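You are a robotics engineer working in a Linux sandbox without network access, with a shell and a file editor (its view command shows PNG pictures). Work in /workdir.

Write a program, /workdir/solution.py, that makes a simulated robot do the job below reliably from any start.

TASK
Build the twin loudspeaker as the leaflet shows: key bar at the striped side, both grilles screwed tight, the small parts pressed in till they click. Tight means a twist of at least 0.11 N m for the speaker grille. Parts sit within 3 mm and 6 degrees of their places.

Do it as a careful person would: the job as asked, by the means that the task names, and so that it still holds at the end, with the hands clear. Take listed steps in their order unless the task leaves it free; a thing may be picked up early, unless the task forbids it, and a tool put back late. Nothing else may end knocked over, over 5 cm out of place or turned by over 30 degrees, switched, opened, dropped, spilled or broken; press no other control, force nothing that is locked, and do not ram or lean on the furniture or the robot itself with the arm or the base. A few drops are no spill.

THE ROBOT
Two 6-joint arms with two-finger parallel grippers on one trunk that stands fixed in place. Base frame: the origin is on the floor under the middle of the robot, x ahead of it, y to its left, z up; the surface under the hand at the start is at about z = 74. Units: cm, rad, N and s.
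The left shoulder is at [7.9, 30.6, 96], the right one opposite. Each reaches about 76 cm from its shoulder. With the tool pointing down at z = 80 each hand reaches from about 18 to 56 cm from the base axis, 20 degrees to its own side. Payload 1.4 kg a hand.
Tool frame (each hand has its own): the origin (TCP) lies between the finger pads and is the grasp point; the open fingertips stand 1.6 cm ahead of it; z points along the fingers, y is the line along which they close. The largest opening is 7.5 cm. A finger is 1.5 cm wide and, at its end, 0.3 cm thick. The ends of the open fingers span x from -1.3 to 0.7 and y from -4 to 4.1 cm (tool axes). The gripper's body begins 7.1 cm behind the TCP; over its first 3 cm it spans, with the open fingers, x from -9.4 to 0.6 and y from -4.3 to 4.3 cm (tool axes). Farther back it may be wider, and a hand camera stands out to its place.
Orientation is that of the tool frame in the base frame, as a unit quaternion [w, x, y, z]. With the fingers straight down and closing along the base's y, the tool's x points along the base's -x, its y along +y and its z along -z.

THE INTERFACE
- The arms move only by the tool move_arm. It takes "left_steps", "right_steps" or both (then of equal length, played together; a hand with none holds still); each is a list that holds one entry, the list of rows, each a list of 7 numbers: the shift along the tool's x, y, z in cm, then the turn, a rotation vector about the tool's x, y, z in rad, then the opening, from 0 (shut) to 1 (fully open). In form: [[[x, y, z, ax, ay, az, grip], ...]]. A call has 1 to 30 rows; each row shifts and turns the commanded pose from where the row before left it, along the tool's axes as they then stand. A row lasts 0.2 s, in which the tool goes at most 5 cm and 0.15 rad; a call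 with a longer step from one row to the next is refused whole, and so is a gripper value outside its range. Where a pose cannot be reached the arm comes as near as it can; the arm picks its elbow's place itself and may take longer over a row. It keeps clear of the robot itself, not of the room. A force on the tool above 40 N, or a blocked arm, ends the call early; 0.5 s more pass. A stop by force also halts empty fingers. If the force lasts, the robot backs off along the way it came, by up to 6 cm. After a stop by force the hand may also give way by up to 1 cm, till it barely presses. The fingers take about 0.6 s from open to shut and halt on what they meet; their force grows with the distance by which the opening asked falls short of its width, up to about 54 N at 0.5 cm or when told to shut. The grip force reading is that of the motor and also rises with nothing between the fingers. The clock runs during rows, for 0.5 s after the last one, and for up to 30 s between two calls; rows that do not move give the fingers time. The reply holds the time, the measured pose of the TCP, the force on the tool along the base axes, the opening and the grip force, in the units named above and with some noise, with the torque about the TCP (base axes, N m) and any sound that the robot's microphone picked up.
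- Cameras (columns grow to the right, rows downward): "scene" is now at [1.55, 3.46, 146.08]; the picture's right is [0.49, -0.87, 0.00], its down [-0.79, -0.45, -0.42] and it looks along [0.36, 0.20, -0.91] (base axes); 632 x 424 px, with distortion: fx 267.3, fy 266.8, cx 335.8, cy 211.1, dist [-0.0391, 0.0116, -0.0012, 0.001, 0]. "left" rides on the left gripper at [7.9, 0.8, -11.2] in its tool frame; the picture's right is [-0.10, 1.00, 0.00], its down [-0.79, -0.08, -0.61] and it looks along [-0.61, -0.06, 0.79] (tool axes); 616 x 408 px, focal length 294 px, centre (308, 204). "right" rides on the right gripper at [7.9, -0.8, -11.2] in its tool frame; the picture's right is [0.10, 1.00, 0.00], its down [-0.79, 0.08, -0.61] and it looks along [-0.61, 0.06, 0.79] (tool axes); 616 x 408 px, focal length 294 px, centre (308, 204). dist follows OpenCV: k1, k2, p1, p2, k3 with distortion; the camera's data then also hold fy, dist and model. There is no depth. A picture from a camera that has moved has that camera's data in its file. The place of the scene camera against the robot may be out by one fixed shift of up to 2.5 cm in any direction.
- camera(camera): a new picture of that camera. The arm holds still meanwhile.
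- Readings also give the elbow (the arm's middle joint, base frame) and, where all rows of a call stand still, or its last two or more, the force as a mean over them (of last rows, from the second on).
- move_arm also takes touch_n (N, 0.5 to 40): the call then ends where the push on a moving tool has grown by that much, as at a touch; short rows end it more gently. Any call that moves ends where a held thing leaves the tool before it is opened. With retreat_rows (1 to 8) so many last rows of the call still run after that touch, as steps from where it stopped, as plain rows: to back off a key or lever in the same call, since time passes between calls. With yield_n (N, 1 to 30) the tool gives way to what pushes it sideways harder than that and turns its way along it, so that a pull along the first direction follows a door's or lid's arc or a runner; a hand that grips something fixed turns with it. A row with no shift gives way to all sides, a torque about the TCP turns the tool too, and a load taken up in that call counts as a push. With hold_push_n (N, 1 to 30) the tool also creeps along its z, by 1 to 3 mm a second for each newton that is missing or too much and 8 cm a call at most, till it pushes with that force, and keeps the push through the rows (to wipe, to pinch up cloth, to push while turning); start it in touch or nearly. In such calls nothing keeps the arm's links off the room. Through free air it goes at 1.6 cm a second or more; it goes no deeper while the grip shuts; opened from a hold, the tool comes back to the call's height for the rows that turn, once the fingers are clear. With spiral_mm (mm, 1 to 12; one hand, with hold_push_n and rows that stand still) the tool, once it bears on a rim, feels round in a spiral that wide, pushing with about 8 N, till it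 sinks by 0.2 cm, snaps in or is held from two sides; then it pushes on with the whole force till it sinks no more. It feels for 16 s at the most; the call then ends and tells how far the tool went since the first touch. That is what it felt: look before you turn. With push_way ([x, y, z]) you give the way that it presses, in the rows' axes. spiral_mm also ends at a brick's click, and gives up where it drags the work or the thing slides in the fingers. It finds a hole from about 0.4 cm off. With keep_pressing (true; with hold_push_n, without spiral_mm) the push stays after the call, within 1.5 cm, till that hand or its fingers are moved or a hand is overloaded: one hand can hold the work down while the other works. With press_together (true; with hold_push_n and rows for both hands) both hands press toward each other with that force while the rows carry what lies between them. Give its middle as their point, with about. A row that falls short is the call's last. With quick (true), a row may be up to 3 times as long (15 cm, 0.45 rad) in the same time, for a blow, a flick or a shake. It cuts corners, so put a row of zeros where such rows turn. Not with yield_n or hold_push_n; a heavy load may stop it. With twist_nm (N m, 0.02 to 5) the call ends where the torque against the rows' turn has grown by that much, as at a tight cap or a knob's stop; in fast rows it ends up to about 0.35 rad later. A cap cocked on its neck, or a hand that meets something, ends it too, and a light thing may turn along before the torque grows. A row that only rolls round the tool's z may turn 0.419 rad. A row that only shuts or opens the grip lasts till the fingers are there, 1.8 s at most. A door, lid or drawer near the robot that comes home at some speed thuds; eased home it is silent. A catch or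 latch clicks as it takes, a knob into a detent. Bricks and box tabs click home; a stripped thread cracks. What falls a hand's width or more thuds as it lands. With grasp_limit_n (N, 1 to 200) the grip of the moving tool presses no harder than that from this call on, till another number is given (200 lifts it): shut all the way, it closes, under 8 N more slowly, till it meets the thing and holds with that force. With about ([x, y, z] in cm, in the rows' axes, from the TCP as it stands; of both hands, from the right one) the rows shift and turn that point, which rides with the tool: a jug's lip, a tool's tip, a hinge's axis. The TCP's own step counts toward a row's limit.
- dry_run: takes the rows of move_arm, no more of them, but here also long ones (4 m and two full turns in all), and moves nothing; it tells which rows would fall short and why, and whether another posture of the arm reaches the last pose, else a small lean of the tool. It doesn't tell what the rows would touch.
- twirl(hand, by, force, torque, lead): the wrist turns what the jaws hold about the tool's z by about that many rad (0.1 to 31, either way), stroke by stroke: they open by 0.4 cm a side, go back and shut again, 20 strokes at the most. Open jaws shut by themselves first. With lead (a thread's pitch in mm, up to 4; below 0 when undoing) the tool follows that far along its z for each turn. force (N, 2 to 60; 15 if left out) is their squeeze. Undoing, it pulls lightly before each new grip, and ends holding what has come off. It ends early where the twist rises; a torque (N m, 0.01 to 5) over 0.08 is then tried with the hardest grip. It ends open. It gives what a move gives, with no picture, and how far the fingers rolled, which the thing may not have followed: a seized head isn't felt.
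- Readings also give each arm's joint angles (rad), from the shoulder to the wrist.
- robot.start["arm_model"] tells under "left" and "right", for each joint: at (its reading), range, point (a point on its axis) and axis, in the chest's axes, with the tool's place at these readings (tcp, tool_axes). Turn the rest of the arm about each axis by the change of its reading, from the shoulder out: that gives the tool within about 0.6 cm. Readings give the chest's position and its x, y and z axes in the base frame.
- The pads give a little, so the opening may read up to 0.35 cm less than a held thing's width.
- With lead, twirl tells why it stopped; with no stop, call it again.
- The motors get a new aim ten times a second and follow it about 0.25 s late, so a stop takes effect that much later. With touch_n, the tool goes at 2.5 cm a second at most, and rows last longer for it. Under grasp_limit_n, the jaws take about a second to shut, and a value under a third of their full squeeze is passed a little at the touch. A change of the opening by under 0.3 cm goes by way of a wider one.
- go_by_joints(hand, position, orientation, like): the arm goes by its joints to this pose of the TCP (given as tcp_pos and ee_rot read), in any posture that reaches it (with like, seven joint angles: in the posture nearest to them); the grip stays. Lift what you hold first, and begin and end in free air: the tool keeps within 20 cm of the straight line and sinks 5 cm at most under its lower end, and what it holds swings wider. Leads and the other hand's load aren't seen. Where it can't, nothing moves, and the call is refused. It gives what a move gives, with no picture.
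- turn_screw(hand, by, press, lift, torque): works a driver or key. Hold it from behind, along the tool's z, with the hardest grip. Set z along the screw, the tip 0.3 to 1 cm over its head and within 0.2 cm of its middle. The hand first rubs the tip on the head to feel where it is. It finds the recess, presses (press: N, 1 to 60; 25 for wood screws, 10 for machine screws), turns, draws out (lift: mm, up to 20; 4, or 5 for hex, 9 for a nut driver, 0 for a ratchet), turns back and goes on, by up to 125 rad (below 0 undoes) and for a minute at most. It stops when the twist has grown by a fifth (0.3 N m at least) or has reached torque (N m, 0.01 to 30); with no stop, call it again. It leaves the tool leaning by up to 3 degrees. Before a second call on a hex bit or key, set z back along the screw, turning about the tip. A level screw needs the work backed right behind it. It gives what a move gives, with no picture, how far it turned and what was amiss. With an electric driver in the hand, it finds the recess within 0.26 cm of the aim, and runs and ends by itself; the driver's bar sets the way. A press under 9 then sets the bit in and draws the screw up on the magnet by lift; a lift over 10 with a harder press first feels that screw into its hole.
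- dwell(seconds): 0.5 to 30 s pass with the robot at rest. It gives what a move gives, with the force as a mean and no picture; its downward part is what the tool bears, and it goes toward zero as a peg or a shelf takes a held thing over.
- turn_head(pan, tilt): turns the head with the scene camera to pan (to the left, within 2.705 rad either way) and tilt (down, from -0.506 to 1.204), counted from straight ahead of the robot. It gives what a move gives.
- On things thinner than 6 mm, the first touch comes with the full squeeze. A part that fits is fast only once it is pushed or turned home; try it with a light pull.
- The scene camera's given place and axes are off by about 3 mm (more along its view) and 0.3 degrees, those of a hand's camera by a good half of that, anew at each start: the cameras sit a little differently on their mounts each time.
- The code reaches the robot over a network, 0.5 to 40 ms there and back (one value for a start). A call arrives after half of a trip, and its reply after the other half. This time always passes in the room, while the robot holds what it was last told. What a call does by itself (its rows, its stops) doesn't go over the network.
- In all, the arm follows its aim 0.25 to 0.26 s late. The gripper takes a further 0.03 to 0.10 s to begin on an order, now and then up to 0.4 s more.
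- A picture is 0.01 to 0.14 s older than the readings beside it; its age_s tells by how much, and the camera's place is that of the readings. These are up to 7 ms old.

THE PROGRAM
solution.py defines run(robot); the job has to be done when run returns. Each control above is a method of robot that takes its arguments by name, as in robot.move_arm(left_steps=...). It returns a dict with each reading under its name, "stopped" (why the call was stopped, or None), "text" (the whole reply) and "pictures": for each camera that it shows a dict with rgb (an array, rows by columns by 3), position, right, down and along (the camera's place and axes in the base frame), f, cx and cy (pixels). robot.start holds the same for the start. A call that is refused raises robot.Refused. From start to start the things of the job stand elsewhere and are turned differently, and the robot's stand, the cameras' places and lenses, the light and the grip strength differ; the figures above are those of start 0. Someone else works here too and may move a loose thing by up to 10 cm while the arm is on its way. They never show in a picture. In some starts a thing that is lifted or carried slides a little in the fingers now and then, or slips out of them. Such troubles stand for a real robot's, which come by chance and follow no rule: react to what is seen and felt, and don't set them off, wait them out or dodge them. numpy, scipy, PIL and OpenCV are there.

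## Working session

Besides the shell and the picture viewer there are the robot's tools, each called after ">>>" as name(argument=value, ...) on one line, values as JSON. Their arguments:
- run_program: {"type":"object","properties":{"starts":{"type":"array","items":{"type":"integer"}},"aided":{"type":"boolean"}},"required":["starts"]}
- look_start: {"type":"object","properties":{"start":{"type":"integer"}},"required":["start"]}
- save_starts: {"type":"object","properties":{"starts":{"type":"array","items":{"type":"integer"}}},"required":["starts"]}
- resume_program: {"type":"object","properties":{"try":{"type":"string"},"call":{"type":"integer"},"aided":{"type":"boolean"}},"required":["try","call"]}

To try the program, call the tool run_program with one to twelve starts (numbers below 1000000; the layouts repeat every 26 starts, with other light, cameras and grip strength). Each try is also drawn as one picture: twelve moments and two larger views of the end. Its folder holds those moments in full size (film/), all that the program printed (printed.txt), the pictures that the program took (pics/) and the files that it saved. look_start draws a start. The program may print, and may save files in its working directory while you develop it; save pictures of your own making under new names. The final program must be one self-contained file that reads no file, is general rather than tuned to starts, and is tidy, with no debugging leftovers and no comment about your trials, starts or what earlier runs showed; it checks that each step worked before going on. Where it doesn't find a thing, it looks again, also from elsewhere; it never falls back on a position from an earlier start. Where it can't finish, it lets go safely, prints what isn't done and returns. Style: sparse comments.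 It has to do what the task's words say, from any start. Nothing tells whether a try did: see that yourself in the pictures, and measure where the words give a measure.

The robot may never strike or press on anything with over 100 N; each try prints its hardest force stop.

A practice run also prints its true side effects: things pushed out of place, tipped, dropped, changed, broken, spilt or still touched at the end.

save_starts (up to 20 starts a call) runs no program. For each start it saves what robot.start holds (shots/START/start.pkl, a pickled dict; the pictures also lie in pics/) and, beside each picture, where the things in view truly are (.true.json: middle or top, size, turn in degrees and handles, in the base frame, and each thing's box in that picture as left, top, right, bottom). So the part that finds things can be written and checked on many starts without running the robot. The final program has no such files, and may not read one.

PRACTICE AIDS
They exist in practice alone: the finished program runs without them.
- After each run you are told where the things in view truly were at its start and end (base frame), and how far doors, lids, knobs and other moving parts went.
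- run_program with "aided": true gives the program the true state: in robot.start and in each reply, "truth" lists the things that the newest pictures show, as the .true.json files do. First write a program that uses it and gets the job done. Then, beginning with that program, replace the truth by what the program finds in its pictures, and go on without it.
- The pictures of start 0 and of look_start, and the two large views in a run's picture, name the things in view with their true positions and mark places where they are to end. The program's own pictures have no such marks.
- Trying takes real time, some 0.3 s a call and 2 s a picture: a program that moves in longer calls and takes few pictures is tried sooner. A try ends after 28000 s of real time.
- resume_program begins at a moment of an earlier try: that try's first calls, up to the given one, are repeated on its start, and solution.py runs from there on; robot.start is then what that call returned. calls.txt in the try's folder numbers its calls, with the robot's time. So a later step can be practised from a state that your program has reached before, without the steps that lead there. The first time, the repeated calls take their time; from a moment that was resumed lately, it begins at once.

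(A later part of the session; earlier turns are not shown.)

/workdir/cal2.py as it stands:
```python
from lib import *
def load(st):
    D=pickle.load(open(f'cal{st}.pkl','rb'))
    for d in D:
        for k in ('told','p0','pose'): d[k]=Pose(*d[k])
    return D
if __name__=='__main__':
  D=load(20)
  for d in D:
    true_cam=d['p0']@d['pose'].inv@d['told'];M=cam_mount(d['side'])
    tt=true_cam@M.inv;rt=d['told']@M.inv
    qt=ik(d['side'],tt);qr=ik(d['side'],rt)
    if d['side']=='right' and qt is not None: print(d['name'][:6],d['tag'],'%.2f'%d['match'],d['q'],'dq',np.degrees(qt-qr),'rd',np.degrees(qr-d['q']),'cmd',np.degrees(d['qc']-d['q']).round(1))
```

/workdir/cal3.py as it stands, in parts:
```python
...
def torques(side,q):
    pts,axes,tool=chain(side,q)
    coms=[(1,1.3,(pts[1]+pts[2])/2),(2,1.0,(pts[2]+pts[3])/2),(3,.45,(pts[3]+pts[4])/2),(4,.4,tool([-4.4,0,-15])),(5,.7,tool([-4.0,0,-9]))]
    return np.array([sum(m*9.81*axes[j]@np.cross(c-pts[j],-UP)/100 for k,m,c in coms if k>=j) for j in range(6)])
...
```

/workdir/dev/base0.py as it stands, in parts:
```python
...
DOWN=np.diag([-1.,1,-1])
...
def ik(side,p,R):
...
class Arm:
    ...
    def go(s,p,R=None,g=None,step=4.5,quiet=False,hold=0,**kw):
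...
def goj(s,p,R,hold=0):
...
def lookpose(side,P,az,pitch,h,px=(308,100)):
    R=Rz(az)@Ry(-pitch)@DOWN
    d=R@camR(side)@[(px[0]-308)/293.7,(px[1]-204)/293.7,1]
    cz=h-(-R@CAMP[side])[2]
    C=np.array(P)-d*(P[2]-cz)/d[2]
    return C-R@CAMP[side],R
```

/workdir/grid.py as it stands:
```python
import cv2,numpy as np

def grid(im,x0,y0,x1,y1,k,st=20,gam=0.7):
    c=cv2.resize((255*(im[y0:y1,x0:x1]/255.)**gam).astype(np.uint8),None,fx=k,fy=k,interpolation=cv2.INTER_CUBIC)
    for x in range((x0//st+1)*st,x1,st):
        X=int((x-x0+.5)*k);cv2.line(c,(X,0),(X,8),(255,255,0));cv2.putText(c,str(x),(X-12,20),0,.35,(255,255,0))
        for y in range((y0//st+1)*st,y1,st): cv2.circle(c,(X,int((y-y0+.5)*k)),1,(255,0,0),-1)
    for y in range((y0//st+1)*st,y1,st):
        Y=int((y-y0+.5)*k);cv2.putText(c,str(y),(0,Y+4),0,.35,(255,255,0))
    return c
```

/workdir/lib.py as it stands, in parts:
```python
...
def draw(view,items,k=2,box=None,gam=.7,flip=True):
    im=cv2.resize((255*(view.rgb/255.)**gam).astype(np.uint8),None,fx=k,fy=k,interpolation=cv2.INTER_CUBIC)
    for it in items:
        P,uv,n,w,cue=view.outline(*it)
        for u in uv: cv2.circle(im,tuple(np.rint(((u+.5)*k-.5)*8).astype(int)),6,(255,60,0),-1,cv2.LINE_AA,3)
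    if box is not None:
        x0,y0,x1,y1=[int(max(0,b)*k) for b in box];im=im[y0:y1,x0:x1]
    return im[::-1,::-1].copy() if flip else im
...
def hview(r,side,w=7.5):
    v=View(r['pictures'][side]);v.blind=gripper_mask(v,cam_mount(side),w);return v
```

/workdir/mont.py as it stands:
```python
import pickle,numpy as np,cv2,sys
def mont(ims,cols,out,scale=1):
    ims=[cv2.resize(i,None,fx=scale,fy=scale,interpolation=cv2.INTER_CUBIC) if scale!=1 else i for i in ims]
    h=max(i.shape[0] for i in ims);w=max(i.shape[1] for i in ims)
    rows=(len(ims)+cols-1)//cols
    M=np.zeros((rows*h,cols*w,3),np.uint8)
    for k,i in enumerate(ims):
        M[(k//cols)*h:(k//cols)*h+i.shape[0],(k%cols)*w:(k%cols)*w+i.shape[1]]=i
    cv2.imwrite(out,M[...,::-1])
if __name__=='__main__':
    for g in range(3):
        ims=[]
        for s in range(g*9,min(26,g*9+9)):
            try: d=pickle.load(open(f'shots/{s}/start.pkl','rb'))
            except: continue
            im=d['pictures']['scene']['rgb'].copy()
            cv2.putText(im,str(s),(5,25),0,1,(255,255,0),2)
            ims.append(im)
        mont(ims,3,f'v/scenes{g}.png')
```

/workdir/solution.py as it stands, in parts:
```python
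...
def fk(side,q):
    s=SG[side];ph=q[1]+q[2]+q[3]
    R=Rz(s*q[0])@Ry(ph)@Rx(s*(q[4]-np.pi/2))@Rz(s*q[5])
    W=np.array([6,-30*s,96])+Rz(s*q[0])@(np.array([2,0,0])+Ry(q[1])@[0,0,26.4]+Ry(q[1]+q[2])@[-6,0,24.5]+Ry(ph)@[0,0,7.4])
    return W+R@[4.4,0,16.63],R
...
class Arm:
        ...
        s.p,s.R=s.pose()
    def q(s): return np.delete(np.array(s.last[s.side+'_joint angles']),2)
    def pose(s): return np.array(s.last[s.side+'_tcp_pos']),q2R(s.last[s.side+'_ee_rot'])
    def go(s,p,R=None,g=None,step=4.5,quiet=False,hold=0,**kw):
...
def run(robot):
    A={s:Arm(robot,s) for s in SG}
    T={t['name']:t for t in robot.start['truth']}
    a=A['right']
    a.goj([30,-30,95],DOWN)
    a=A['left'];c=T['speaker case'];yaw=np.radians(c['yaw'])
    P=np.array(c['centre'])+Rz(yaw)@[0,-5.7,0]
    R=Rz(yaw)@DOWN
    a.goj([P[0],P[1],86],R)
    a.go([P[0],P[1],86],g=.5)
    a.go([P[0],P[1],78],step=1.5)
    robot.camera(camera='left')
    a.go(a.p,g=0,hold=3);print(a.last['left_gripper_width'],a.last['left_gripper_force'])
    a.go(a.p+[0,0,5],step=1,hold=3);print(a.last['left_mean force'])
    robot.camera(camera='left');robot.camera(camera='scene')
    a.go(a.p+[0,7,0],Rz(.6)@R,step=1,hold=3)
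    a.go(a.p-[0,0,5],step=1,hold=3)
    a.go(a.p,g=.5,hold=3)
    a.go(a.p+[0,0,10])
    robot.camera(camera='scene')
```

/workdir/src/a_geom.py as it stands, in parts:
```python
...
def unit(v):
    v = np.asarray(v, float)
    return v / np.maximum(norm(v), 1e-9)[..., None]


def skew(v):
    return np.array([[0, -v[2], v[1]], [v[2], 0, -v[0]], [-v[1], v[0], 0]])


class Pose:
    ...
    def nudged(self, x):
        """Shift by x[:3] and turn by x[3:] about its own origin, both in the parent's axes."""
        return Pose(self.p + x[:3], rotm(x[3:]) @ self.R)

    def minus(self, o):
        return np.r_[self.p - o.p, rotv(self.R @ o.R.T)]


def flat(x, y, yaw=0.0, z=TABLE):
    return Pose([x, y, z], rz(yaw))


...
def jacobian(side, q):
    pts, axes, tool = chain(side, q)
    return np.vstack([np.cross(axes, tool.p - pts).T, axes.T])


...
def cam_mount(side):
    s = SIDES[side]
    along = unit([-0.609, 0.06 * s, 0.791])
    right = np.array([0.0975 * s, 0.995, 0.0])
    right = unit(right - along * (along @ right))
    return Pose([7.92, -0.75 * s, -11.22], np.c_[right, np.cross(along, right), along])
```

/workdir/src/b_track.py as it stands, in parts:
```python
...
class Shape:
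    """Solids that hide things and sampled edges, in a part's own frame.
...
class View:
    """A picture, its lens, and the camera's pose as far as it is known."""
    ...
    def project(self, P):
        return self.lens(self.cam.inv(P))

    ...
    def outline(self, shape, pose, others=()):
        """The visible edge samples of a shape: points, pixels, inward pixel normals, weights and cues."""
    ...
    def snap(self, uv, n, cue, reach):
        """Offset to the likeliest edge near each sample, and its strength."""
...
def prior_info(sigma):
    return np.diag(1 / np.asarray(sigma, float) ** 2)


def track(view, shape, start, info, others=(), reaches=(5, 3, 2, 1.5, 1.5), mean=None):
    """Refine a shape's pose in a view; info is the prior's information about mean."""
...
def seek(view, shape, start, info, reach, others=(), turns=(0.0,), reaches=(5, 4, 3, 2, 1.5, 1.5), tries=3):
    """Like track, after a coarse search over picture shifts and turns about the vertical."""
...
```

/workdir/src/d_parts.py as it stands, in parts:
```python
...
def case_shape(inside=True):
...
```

View /workdir/v/a.png

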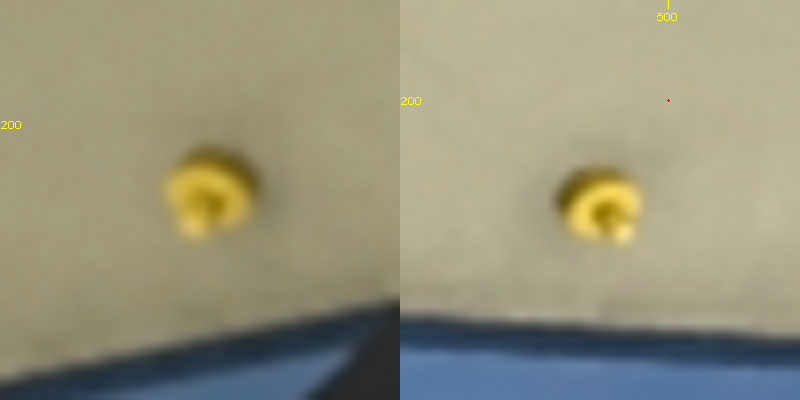

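```bash
cd /workdir; cat > t1.py <<'E'
from lib import *
D=pickle.load(open('runs/007_start19/out.pkl','rb'))[0]
print([(i,d[0],d[1]) for i,d in enumerate(D)])
mont([(255*(d[2]['pictures'][d[1]]['rgb']/255.)**.55).astype(np.uint8)[::-1,::-1] for d in D[10:16]],3,'v/a.png')
E
python t1.py; grep -n "side" runs/007_start19/solution.py | tail -12
```

```text
[(0, 'finger', 'left'), (1, 'finger', 'right'), (2, 'finger', 'left'), (3, 'finger', 'right'), (4, 'finger', 'left'), (5, 'finger', 'right'), (6, 'finger', 'left'), (7, 'finger', 'right'), (8, 'finger', 'left'), (9, 'finger', 'right'), (10, 'side', 'left'), (11, 'side', 'scene'), (12, 'side', 'left'), (13, 'side', 'scene'), (14, 'side', 'left'), (15, 'side', 'scene'), (16, 'side', 'left'), (17, 'side', 'scene')]
50:        if not quiet or extra: print(s.side,'to',p,'err',mp-p,np.degrees(Rot.from_matrix(mR@R.T).as_rotvec()),s.last['stopped'],'F',s.last[s.side+'_force'],'dq',np.degrees(s.q()-ik(s.side,p,R)),extra)
58:    q0=ik(s.side,s.p,s.R);q1=ik(s.side,np.array(p,float),R)
61:        ps=[fk(s.side,q0+(q1-q0)*(i+1)/n) for i in range(n)]
67:        s.last=s.r.move_arm(**{s.side+'_steps':[rows[i:i+30]]})
72:def camR(side):
73:    s=SG[side];a=np.array([-.609,.06*s,.791]);r=np.array([.097*s,.995,0]);a/=np.linalg.norm(a);r-=a*(a@r);r/=np.linalg.norm(r)
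75:def lookpose(side,P,az,pitch,h,px=(308,100)):
77:    d=R@camR(side)@[(px[0]-308)/293.7,(px[1]-204)/293.7,1]
78:    cz=h-(-R@CAMP[side])[2]
80:    return C-R@CAMP[side],R
105:        out.append(('side','left',robot.camera(camera='left')))
106:        out.append(('side','scene',robot.camera(camera='scene')))
```

View /workdir/v/a.png

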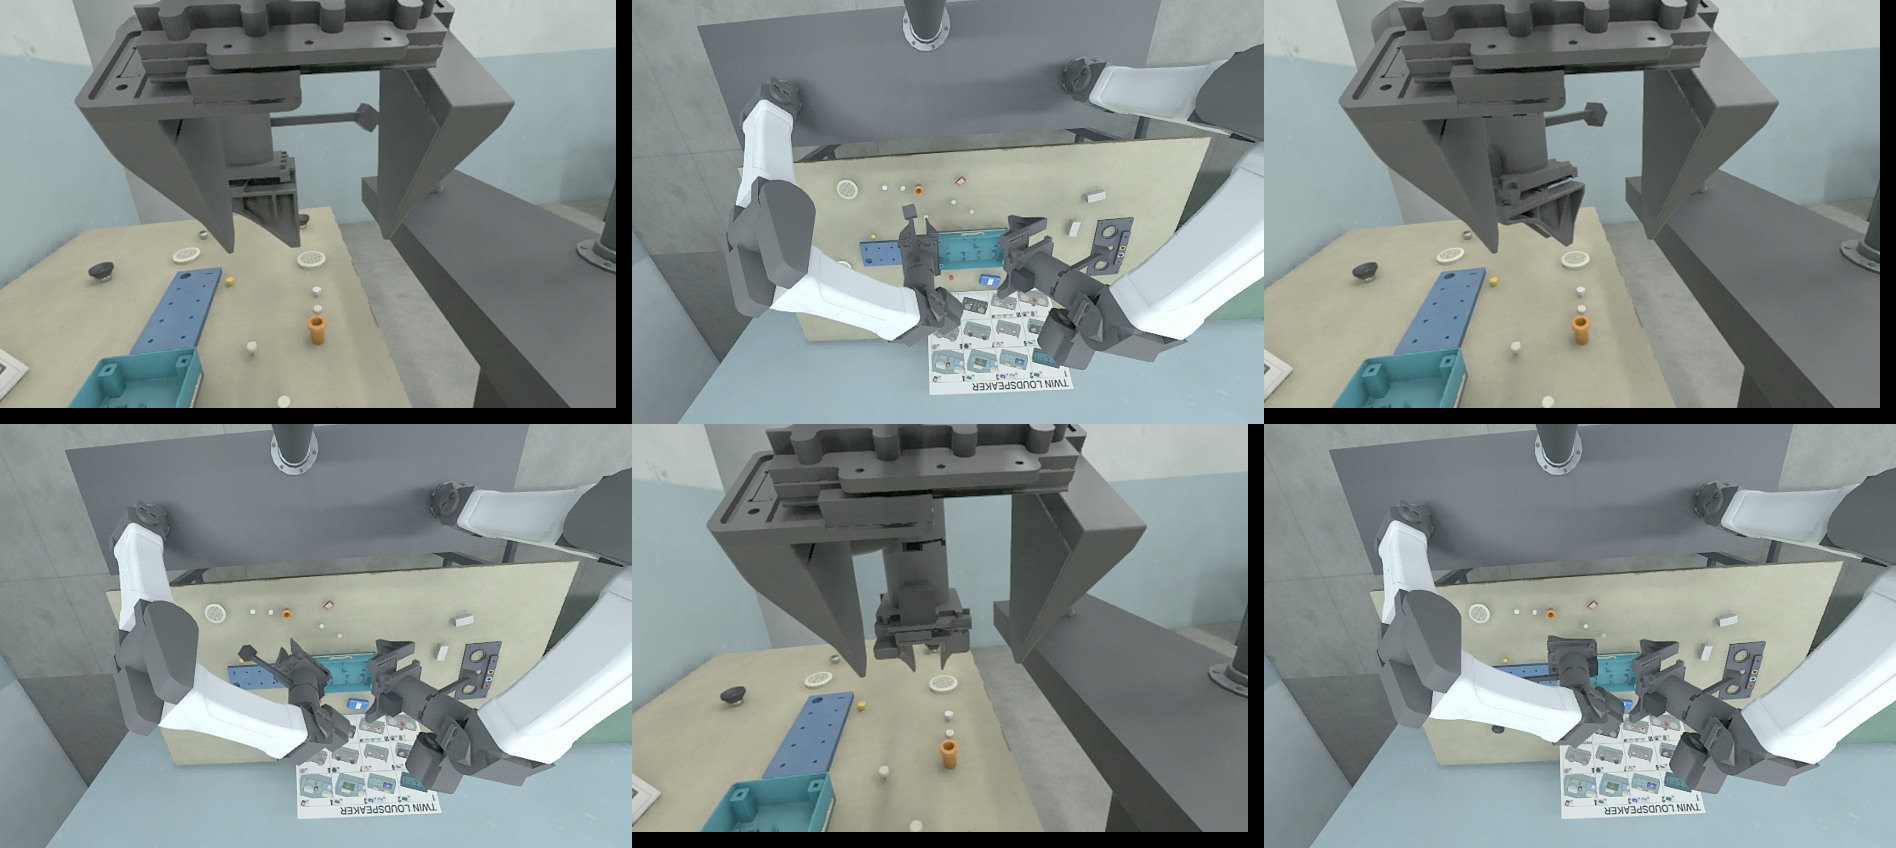

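```bash
cd /workdir; cat > fit_finger.py <<'E'
from lib import *
from scipy.spatial import cKDTree
ZO=[1.4,.6,-.3,-1.2,-2.2,-3.2,-4.2];ZI=[1.2,.4,-.6,-1.8,-3.0]
def make(th,w):
    S=Shape(.12);S.pen(1,DARK)
    o=[(th[0],th[1+i],z) for i,z in enumerate(ZO)];n=1+len(ZO)
    f=[(th[n+i],th[n+len(ZI)]*(1.5-z),z) for i,z in enumerate(ZI)];zt=th[-1]
    for s in (1,-1):
        for line,way in ((o,1),(f,-1),([(th[0],.2,zt),(th[0],.0,zt)],-1)):
            P=(np.array(line)+[0,w/2,0])*[1,s,1]
            for a,b in zip(P[:-1],P[1:]):
                m=2 if len(P)==2 else 7
                u=(np.arange(m)[:,None]+.5)/m
                S.add(a+u*(b-a),np.tile(unit(b-a)*way*s*SG,(m,1)))
    return S
SG=-1
th=np.array([.6,.22,.37,.5,.66,1.1,1.55,2.0,-.85,-1.6,-2.5,-3.7,-5,0.01,1.55])
V=[];
for s in range(26):
    d=pickle.load(open(f'shots/{s}/start.pkl','rb'))
    for side in SIDES:
        v=View(d['pictures'][side]);q=np.delete(d[side+'_joint angles'],2)
        tool=Pose(d[side+'_tcp_pos'],fk(side,q).R);told=tool.inv@v.told
        v.blind[284:]=1;V.append([v,d[side+'_gripper_width'],(s,side),told])
D=pickle.load(open('runs/007_start19/out.pkl','rb'))[0]
import re
print(re.findall(r'for g in.*',open('runs/007_start19/solution.py').read()))
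for i,w in zip(range(10),np.repeat([7.5,7.5*.75,3.75,7.5*.25,0],2)):
    pass
M={v[2]:v[3] for v in V};M0=dict(M)
keys=list(M)
for v,w,k,_ in V:
    v.cam=Pose();fit=seek(v,make(th,w),M[k].inv,prior_info([.3,.3,.3,.02,.02,.02]),10,reaches=(5,4,3))
    M[k]=fit.pose.inv
if 1:
  for reach in (5,4,3,2,1.5,1.5,1.5):
    m=len(th);N=m+6*len(keys);H=np.zeros((N,N));b=np.zeros(N);ms=[]
    for v,w,k,_ in V:
        v.cam=M[k];S=make(th,w);P,uv,n,wt,cue=v.outline(S,Pose());idx=cKDTree(S.E[:,:3]).query(P)[1]
        d,g=v.snap(uv,n,cue,reach)
        dn=np.stack([((v.project(P+e*.01)-uv)*n).sum(1)*100 for e in np.eye(3)],1)
        J=np.zeros((len(P),N));i=m+6*keys.index(k);J[:,i:i+6]=-np.c_[dn,np.cross(P-v.cam.p,dn)]
        for j in range(m): J[:,j]=((make(th+np.eye(m)[j]*1e-4,w).E[idx,:3]-P)*1e4*dn).sum(1)
        kk=g*g/(g*g+25)/(1+(d/max(.5*reach,.6))**2)**2/.1
        H+=J.T@(J*kk[:,None]);b+=J.T@(kk*d);ms.append((g*g/(g*g+4)*np.exp(-(d/.9)**2)).mean())
    for i,k in enumerate(keys):
        I=prior_info([.12,.12,.12,.003,.003,.003]);i=m+6*i;H[i:i+6,i:i+6]+=I;b[i:i+6]+=I@M0[k].minus(M[k])
    H[:m,:m]+=np.eye(m)/.2**2
    x=np.linalg.solve(H,b);th=th+x[:m]
    for i,k in enumerate(keys): M[k]=M[k].nudged(x[m+6*i:m+6*i+6])
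    print(reach,np.mean(ms),np.min(ms))
np.set_printoptions(precision=3)
print(th,np.sqrt(np.diag(np.linalg.inv(H)))[:m])
for side in SIDES:
    A=np.array([M[k].minus(cam_mount(side)) for k in keys if k[1]==side])*[10,10,10,57,57,57]
    B=np.array([M0[k].minus(cam_mount(side)) for k in keys if k[1]==side])*[10,10,10,57,57,57]
    print(side,'true',A.mean(0),A.std(0),'\n told',B.mean(0),B.std(0),'\n diff',(A-B).mean(0),(A-B).std(0))
ims=[]
for v,w,k,_ in V[6:8]: v.cam=M[k];ims.append(draw(v,[(make(th,w),Pose())],3,(150,140,470,290),.5))
mont(ims,1,'v/a.png')
E
python fit_finger.py
```

```text
['for g in (1,.75,.5,.25,0):']
5 0.7102273120187478 0.6373946383257106
4 0.9254452586527714 0.8543888830421726
3 0.9336037757539692 0.8628623090250599
2 0.9347150246357204 0.8633810377777917
1.5 0.9349954626408863 0.8609843087351831
1.5 0.9352541508820887 0.8617717488776705
1.5 0.9351497343518556 0.8622272560219085
[ 0.574  0.311  0.455  0.614  0.785  1.207  1.627  2.047 -0.736 -1.676 -2.551 -3.535 -4.526  0.046  1.494] [0.019 0.006 0.006 0.006 0.006 0.007 0.007 0.007 0.021 0.019 0.022 0.029 0.047 0.002 0.01 ]
left true [-0.013  0.033 -0.811 -0.004  0.007  0.007] [1.289 0.921 1.802 0.115 0.122 0.074] 
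 told [-0.314 -0.094  0.184  0.001  0.005 -0.027] [0.643 0.645 0.165 0.052 0.068 0.063] 
 diff [ 0.301  0.127 -0.995 -0.005  0.002  0.034] [1.409 1.153 1.8   0.139 0.138 0.083]
right true [-0.226  0.023 -0.129  0.015 -0.011  0.03 ] [1.482 0.916 1.718 0.125 0.163 0.071] 
 told [ 0.075 -0.159 -0.422  0.02  -0.017  0.006] [0.641 0.649 0.126 0.072 0.08  0.064] 
 diff [-0.301  0.182  0.293 -0.005  0.006  0.024] [1.461 1.169 1.733 0.138 0.162 0.095]
```

View /workdir/v/a.png

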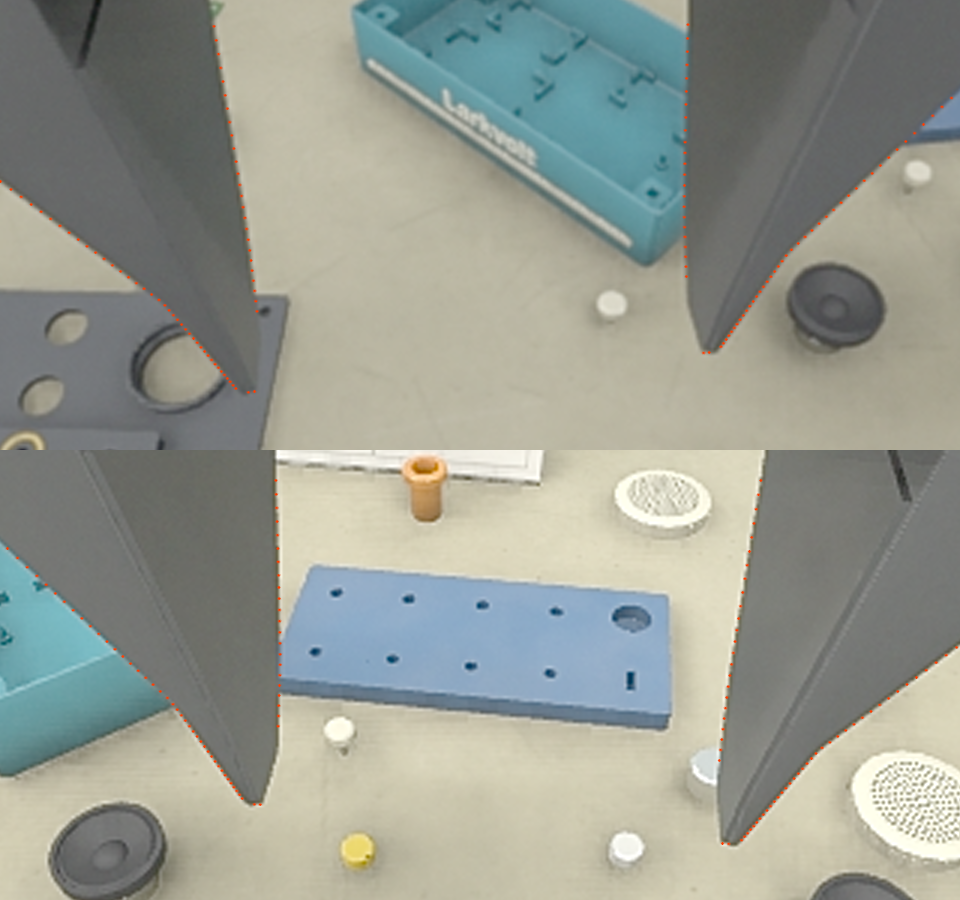

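```bash
cd /workdir; python - <<'E'
s=open('fit_finger.py').read()
s=s.replace("""    pass
M={v[2]""","""    side=D[i][1];v=View(D[i][2]['pictures'][side]);v.blind[284:]=1
    if w==0: continue
    V.append([v,w-.01*(w>7),(19,side),[u[3] for u in V if u[2]==(19,side)][0]])
M={v[2]""").replace("for v,w,k,_ in V:\n    v.cam=Pose()","for v,w,k,_ in V[:52]:\n    v.cam=Pose()").replace("np.min(ms))","np.min(ms),np.array(ms[52:]))").replace("V[6:8]","V[-3:]")
open('fit_finger.py','w').write(s)
E
python fit_finger.py | tail -9; grep -o "gripper_width[^\\]*" runs/007_start19/printed.txt | head; head -8 runs/007_start19/calls.txt | cut -c1-200
```

```text
1.5 0.9306607924194042 0.7859787594599924 [0.97 0.97 0.83 0.81 0.91 0.92 0.96 0.98]
1.5 0.9304869689790934 0.7863200386329887 [0.97 0.97 0.82 0.81 0.91 0.92 0.96 0.98]
[ 0.592  0.3    0.444  0.603  0.772  1.193  1.612  2.032 -0.744 -1.678 -2.55  -3.53  -4.517  0.046  1.489] [0.017 0.003 0.003 0.002 0.003 0.004 0.004 0.004 0.019 0.019 0.019 0.021 0.031 0.001 0.008]
left true [-0.02  -0.018 -0.709 -0.019  0.025 -0.   ] [1.286 0.922 1.798 0.117 0.123 0.071] 
 told [-0.314 -0.094  0.184  0.001  0.005 -0.027] [0.643 0.645 0.165 0.052 0.068 0.063] 
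 diff [ 0.295  0.076 -0.893 -0.02   0.02   0.027] [1.405 1.159 1.795 0.141 0.138 0.082]
right true [-0.22   0.057 -0.014  0.021  0.001  0.037] [1.472 0.911 1.724 0.125 0.159 0.07 ] 
 told [ 0.075 -0.159 -0.422  0.02  -0.017  0.006] [0.641 0.649 0.126 0.072 0.08  0.064] 
 diff [-0.295  0.216  0.408  0.001  0.018  0.031] [1.469 1.168 1.74  0.14  0.157 0.094]
1 0.9 s move_arm
2 3.6 s move_arm
3 4.3 s move_arm
4 5.0 s move_arm
5 5.8 s move_arm
6 6.5 s move_arm
7 7.2 s move_arm
8 7.8 s move_arm
```

```bash
cd /workdir; cat > t1.py <<'E'
from lib import *
from cal3 import torques
R=[]
for st in (20,25):
    D=pickle.load(open(f'runs/008_start{st}/out.pkl','rb'));prev={}
    for side in SIDES:
        M=[]
        for ob,s,rep,pic,tag,qc in D:
            if s!=side: continue
            q=np.delete(rep[s+'_joint angles'],2);tool=Pose(rep[s+'_tcp_pos'],Rotation.from_quat(np.roll(rep[s+'_ee_rot'],-1)).as_matrix())
            told=View(pic['pictures'][s]).told
            M.append((tool,told,q,tag,qc))
        m=np.mean([(t.inv@c).minus(cam_mount(side)) for t,c,*_ in M],0);mt=cam_mount(side).nudged(m)
        e=np.array([(c@mt.inv).minus(t) for t,c,*_ in M]);eq=np.array([ik(side,c@mt.inv)-q for t,c,q,*_ in M])
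        print(st,side,e.std(0)*[10,10,10,57,57,57],np.degrees(eq.std(0)))
        last=None
        for t,c,q,tag,qc in M:
            qq=ik(side,c@mt.inv)
            if tag=='far':
                if last is not None: R.append((st,side,qc-last,qc-qq,torques(side,qq),qq))
                last=qc
for j in range(6):
  for st in (20,25):
   for side in SIDES:
    X=[(np.sign(d[j]),np.sign(d[j])*abs(t[j]),1,t[j],e[j]) for s,sd,d,e,t,q in R if abs(d[j])>.06 and s==st and sd==side]
    X=np.array(X);A=X[:,:4] if j in(1,2,3) else X[:,[0,2]];c=np.linalg.lstsq(A,np.degrees(X[:,4]),rcond=None)[0];r=np.degrees(X[:,4])-A@c
    print('J',j+1,st,side,len(X),c,'rms %.2f'%r.std(),'tau %.1f %.1f'%(X[:,3].min(),X[:,3].max()))
E
python t1.py
```

```text
20 left [0.32 0.3  0.2  0.05 0.07 0.05] [0.04 0.1  0.16 0.1  0.06 0.04]
20 right [0.21 0.17 0.19 0.05 0.05 0.05] [0.08 0.12 0.11 0.07 0.05 0.08]
25 left [0.51 0.32 0.18 0.06 0.05 0.06] [0.05 0.1  0.13 0.05 0.05 0.06]
25 right [0.18 0.24 0.21 0.05 0.05 0.04] [0.03 0.12 0.24 0.13 0.04 0.04]
J 1 20 left 20 [ 0.17 -0.06] rms 0.10 tau 0.0 0.0
J 1 20 right 22 [0.17 0.28] rms 0.17 tau 0.0 0.0
J 1 25 left 19 [0.14 0.02] rms 0.19 tau 0.0 0.0
J 1 25 right 11 [ 0.15 -0.23] rms 0.11 tau 0.0 0.0
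J 2 20 left 22 [-0.41  0.11 -0.63  0.07] rms 0.23 tau 6.2 12.7
J 2 20 right 20 [-0.46  0.16  0.05 -0.01] rms 0.15 tau 3.8 10.3
J 2 25 left 21 [-0.3   0.11 -0.2   0.01] rms 0.31 tau 4.3 10.8
J 2 25 right 22 [ 3.7  -0.22  5.75 -0.48] rms 0.65 tau 10.0 13.5
J 3 20 left 24 [-1.75  0.45  2.59 -0.6 ] rms 0.48 tau 4.6 5.5
J 3 20 right 22 [-1.    0.31  0.89 -0.12] rms 0.25 tau 4.5 5.2
J 3 25 left 20 [-1.89  0.48  5.35 -1.12] rms 0.34 tau 4.4 5.1
J 3 25 right 23 [-16.19   2.83  37.29  -6.19] rms 1.04 tau 5.6 5.9
J 4 20 left 20 [0.08 0.94 0.23 0.73] rms 0.23 tau -0.1 0.5
J 4 20 right 20 [ 0.35 -1.92 -0.42 -2.06] rms 0.22 tau -0.3 0.4
J 4 25 left 22 [ 0.3   0.19 -0.01  1.34] rms 0.21 tau -0.3 0.2
J 4 25 right 23 [-1.8   2.82 -2.83  2.75] rms 0.56 tau 0.6 0.9
J 5 20 left 20 [0.33 0.04] rms 0.14 tau -0.1 0.3
J 5 20 right 20 [0.41 0.21] rms 0.10 tau -0.1 0.3
J 5 25 left 19 [0.39 0.09] rms 0.10 tau -0.1 0.2
J 5 25 right 22 [ 0.28 -0.34] rms 0.16 tau -0.1 0.1
J 6 20 left 25 [ 0.29 -0.01] rms 0.14 tau -0.0 0.0
J 6 20 right 25 [0.21 0.1 ] rms 0.18 tau -0.0 0.0
J 6 25 left 23 [0.3  0.01] rms 0.23 tau -0.0 0.0
J 6 25 right 22 [ 0.22 -0.17] rms 0.14 tau -0.0 0.0
```

```bash
cd /workdir; cat dev/base0.py > solution.py; cat >> solution.py <<'E'
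def run(robot):
    A={s:Arm(robot,s) for s in SG}
    T={t['name']:t for t in robot.start['truth']}
    a=A['right']
    a.goj([30,-30,95],DOWN)
    a=A['left'];c=T['speaker case'];log=[]
    a.goj(*lookpose('left',c['centre'],0.1,0.1,85),hold=1)
    q=ik('left',a.p,a.R)
    for j in (0,4,5,3):
        st=np.radians([.1,.15,.08,.2,.2,.25][j])
        for sg,n in((1,7),(-1,11),(1,8)):
            for i in range(n):
                q=q.copy();q[j]+=sg*st
                a.go(*fk('left',q),quiet=True)
                log.append((j,q,{k:v for k,v in a.last.items() if k.startswith('left')},robot.camera(camera='left')))
    pickle.dump((c,log),open('out.pkl','wb'))
E
```

```text
(no output)
```

>>> run_program(starts=[0], aided=true)

```text
start 0: the program ran to its end; ended at 80 s after 210 calls; force stops 0; side effects: none; picture: runs/011_start0/film.png
truly, at the start (base frame, cm): speaker case middle [40.6, 34.0, 76.5], turned -96.0 degrees; battery pack middle [52.7, 60.6, 74.9], turned -41.0 degrees; damping pad middle [45.1, 79.4, 75.0], turned 91.0 degrees; damping pad middle [23.9, 61.8, 75.0], turned 82.0 degrees; baffle plate middle [37.0, 60.2, 74.7], turned -93.0 degrees; speaker driver middle [23.2, -14.0, 75.5], turned 56.0 degrees; speaker driver middle [57.3, 17.3, 75.5], turned 113.0 degrees; radio module middle [35.6, -8.2, 74.7], turned -161.0 degrees; push rivet middle [39.2, -17.8, 75.0], turned -170.0 degrees; push rivet middle [44.7, -19.2, 75.0], turned -59.0 degrees; push rivet middle [54.2, 38.9, 75.0], turned -178.0 degrees; speaker grille middle [24.8, 15.2, 74.6], turned 76.0 degrees; speaker grille middle [21.4, -1.1, 74.6], turned 123.0 degrees; tweeter middle [30.5, -4.5, 75.1], turned -110.0 degrees; bass tube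 middle [61.5, 2.6, 75.7], turned 39.0 degrees; red button middle [33.6, 11.8, 74.8], turned -48.0 degrees
truly, at the end (base frame, cm): speaker case middle [40.6, 34.0, 76.5], turned -96.0 degrees; battery pack middle [52.7, 60.6, 74.9], turned -41.0 degrees; amplifier board middle [21.5, 78.9, 74.7], turned 142.0 degrees; baffle plate middle [37.0, 60.2, 74.7], turned -93.0 degrees; speaker driver middle [23.2, -14.0, 75.5], turned 56.0 degrees; speaker driver middle [57.3, 17.3, 75.5], turned 113.0 degrees; radio module middle [35.6, -8.2, 74.7], turned -161.0 degrees; push rivet middle [39.2, -17.8, 75.0], turned -170.0 degrees; push rivet middle [44.7, -19.2, 75.0], turned -59.0 degrees; push rivet middle [54.2, 38.9, 75.0], turned -178.0 degrees; push rivet middle [65.5, 17.8, 75.0], turned 109.0 degrees; speaker grille middle [24.8, 15.2, 74.6], turned 76.0 degrees; speaker grille middle [21.4, -1.1, 74.6], turned 123.0 degrees; tweeter middle [30.5, -4.5, 75.1], turned -110.0 degrees; bass tube middle [61.5, 2.6, 75.7], turned 39.0 degrees; white button middle [55.0, -2.7, 74.8], turned -144.0 degrees
```

```bash
cd /workdir; cat > t1.py <<'E'
from lib import *
c,L=pickle.load(open('runs/011_start0/out.pkl','rb'));side='left'
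S=case_shape();p0=flat(*c['centre'][:2],np.radians(c['yaw']))
M=[(Pose(r['left_tcp_pos'],Rotation.from_quat(np.roll(r['left_ee_rot'],-1)).as_matrix()),hview(p,side)) for j,q,r,p in L]
mt=cam_mount(side).nudged(np.mean([(t.inv@v.told).minus(cam_mount(side)) for t,v in M],0))
I=prior_info([2,2,2,.07,.07,.07])
f=seek(M[0][1],S,p0,I,50,turns=(-.06,0,.06));print(f);ref=f.pose;pose=ref;out=[]
for (j,qc,r,p),(t,v) in zip(L,M):
    f=track(v,S,pose,I);pose=f.pose;q=ik(side,v.told@mt.inv)
    J=jacobian(side,q);tool=fk(side,q)
    Tm=np.eye(6);Tm[:3,3:]=-skew(ref.p-tool.p);G=-Tm@J
    d=pose.minus(ref);W=f.info
    e=np.linalg.solve(G.T@W@G+np.eye(6)/.003**2,G.T@W@d)
    out.append((j,qc[j],q[j],e[j],*e))
out=np.array(out);out[:,1:]*=57.3
for j in (0,4,5,3):
    o=out[out[:,0]==j];print('J',j+1,'hidden std all',o[:,4:].std(0));print(' cmd',o[:,1]-o[0,1]);print(' q  ',o[:,2]-o[0,1]);print(' hid',o[:,3])
E
python t1.py
```

```text
match 0.79 of 648
J 1 hidden std all [0.1  0.03 0.02 0.02 0.03 0.02]
 cmd [ 0.   0.1  0.2  0.3  0.4  0.5  0.6  0.5  0.4  0.3  0.2  0.1  0.  -0.1 -0.2 -0.3 -0.4 -0.5 -0.4 -0.3 -0.2 -0.1  0.   0.1  0.2  0.3]
 q   [-0.13 -0.08 -0.02  0.22  0.2   0.2   0.29  0.29  0.27  0.27  0.18  0.18  0.24  0.07  0.   -0.03 -0.18 -0.28 -0.28 -0.28 -0.24 -0.2  -0.2  -0.1  -0.01  0.03]
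 hid [ 0.    0.04 -0.01 -0.07 -0.04 -0.04 -0.05 -0.05 -0.03 -0.04  0.02  0.03  0.01  0.13  0.19  0.22  0.22  0.21  0.21  0.21  0.18  0.14  0.14  0.05 -0.03 -0.03]
J 5 hidden std all [0.04 0.02 0.02 0.04 0.05 0.02]
 cmd [ 0.   0.2  0.4  0.6  0.8  1.   1.2  1.   0.8  0.6  0.4  0.2  0.  -0.2 -0.4 -0.6 -0.8 -1.  -0.8 -0.6 -0.4 -0.2  0.   0.2  0.4  0.6]
 q   [-0.1  -0.1   0.21  0.21  0.41  0.78  0.91  0.9   0.85  0.75  0.8   0.55  0.55  0.14 -0.08 -0.25 -0.19 -0.56 -0.56 -0.5  -0.5  -0.5  -0.18 -0.18  0.25  0.48]
 hid [ 0.04  0.03  0.02  0.02 -0.02 -0.01 -0.    0.02  0.04  0.06  0.03  0.08  0.07  0.06  0.07  0.17  0.06  0.07  0.07  0.03  0.01 -0.01 -0.01 -0.04 -0.01 -0.08]
J 6 hidden std all [0.03 0.02 0.02 0.02 0.02 0.03]
 cmd [ 0.    0.25  0.5   0.75  1.    1.25  1.5   1.25  1.    0.75  0.5   0.25  0.   -0.25 -0.5  -0.75 -1.   -1.25 -1.   -0.75 -0.5  -0.25  0.    0.25  0.5   0.75]
 q   [-0.32 -0.04 -0.03  0.24  0.35  0.58  1.05  1.05  1.03  0.9   0.55  0.56  0.46  0.36 -0.34 -0.43 -0.6  -1.11 -1.07 -1.06 -0.71 -0.71 -0.47 -0.22  0.01  0.21]
 hid [ 0.04 -0.01  0.03  0.03  0.02  0.03 -0.1   0.    0.02  0.04  0.06  0.06  0.06  0.07  0.06  0.05  0.06  0.06  0.03  0.03  0.01  0.01  0.01  0.02  0.01  0.01]
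J 4 hidden std all [0.04 0.02 0.02 0.03 0.02 0.02]
 cmd [ 0.   0.2  0.4  0.6  0.8  1.   1.2  1.   0.8  0.6  0.4  0.2  0.  -0.2 -0.4 -0.6 -0.8 -1.  -0.8 -0.6 -0.4 -0.2  0.   0.2  0.4  0.6]
 q   [-0.07 -0.08  0.33  0.32  0.84  0.81  0.8   0.82  0.83  0.87  0.83  0.44  0.45  0.11  0.12 -0.15 -0.17 -0.42 -0.6  -0.6  -0.62 -0.41 -0.44 -0.38  0.02  0.01]
 hid [-0.02 -0.02 -0.03 -0.   -0.13 -0.04 -0.03 -0.04 -0.04 -0.03 -0.01  0.    0.   -0.    0.    0.01  0.02  0.01  0.02  0.01  0.02  0.01  0.01 -0.01 -0.03 -0.03]
```

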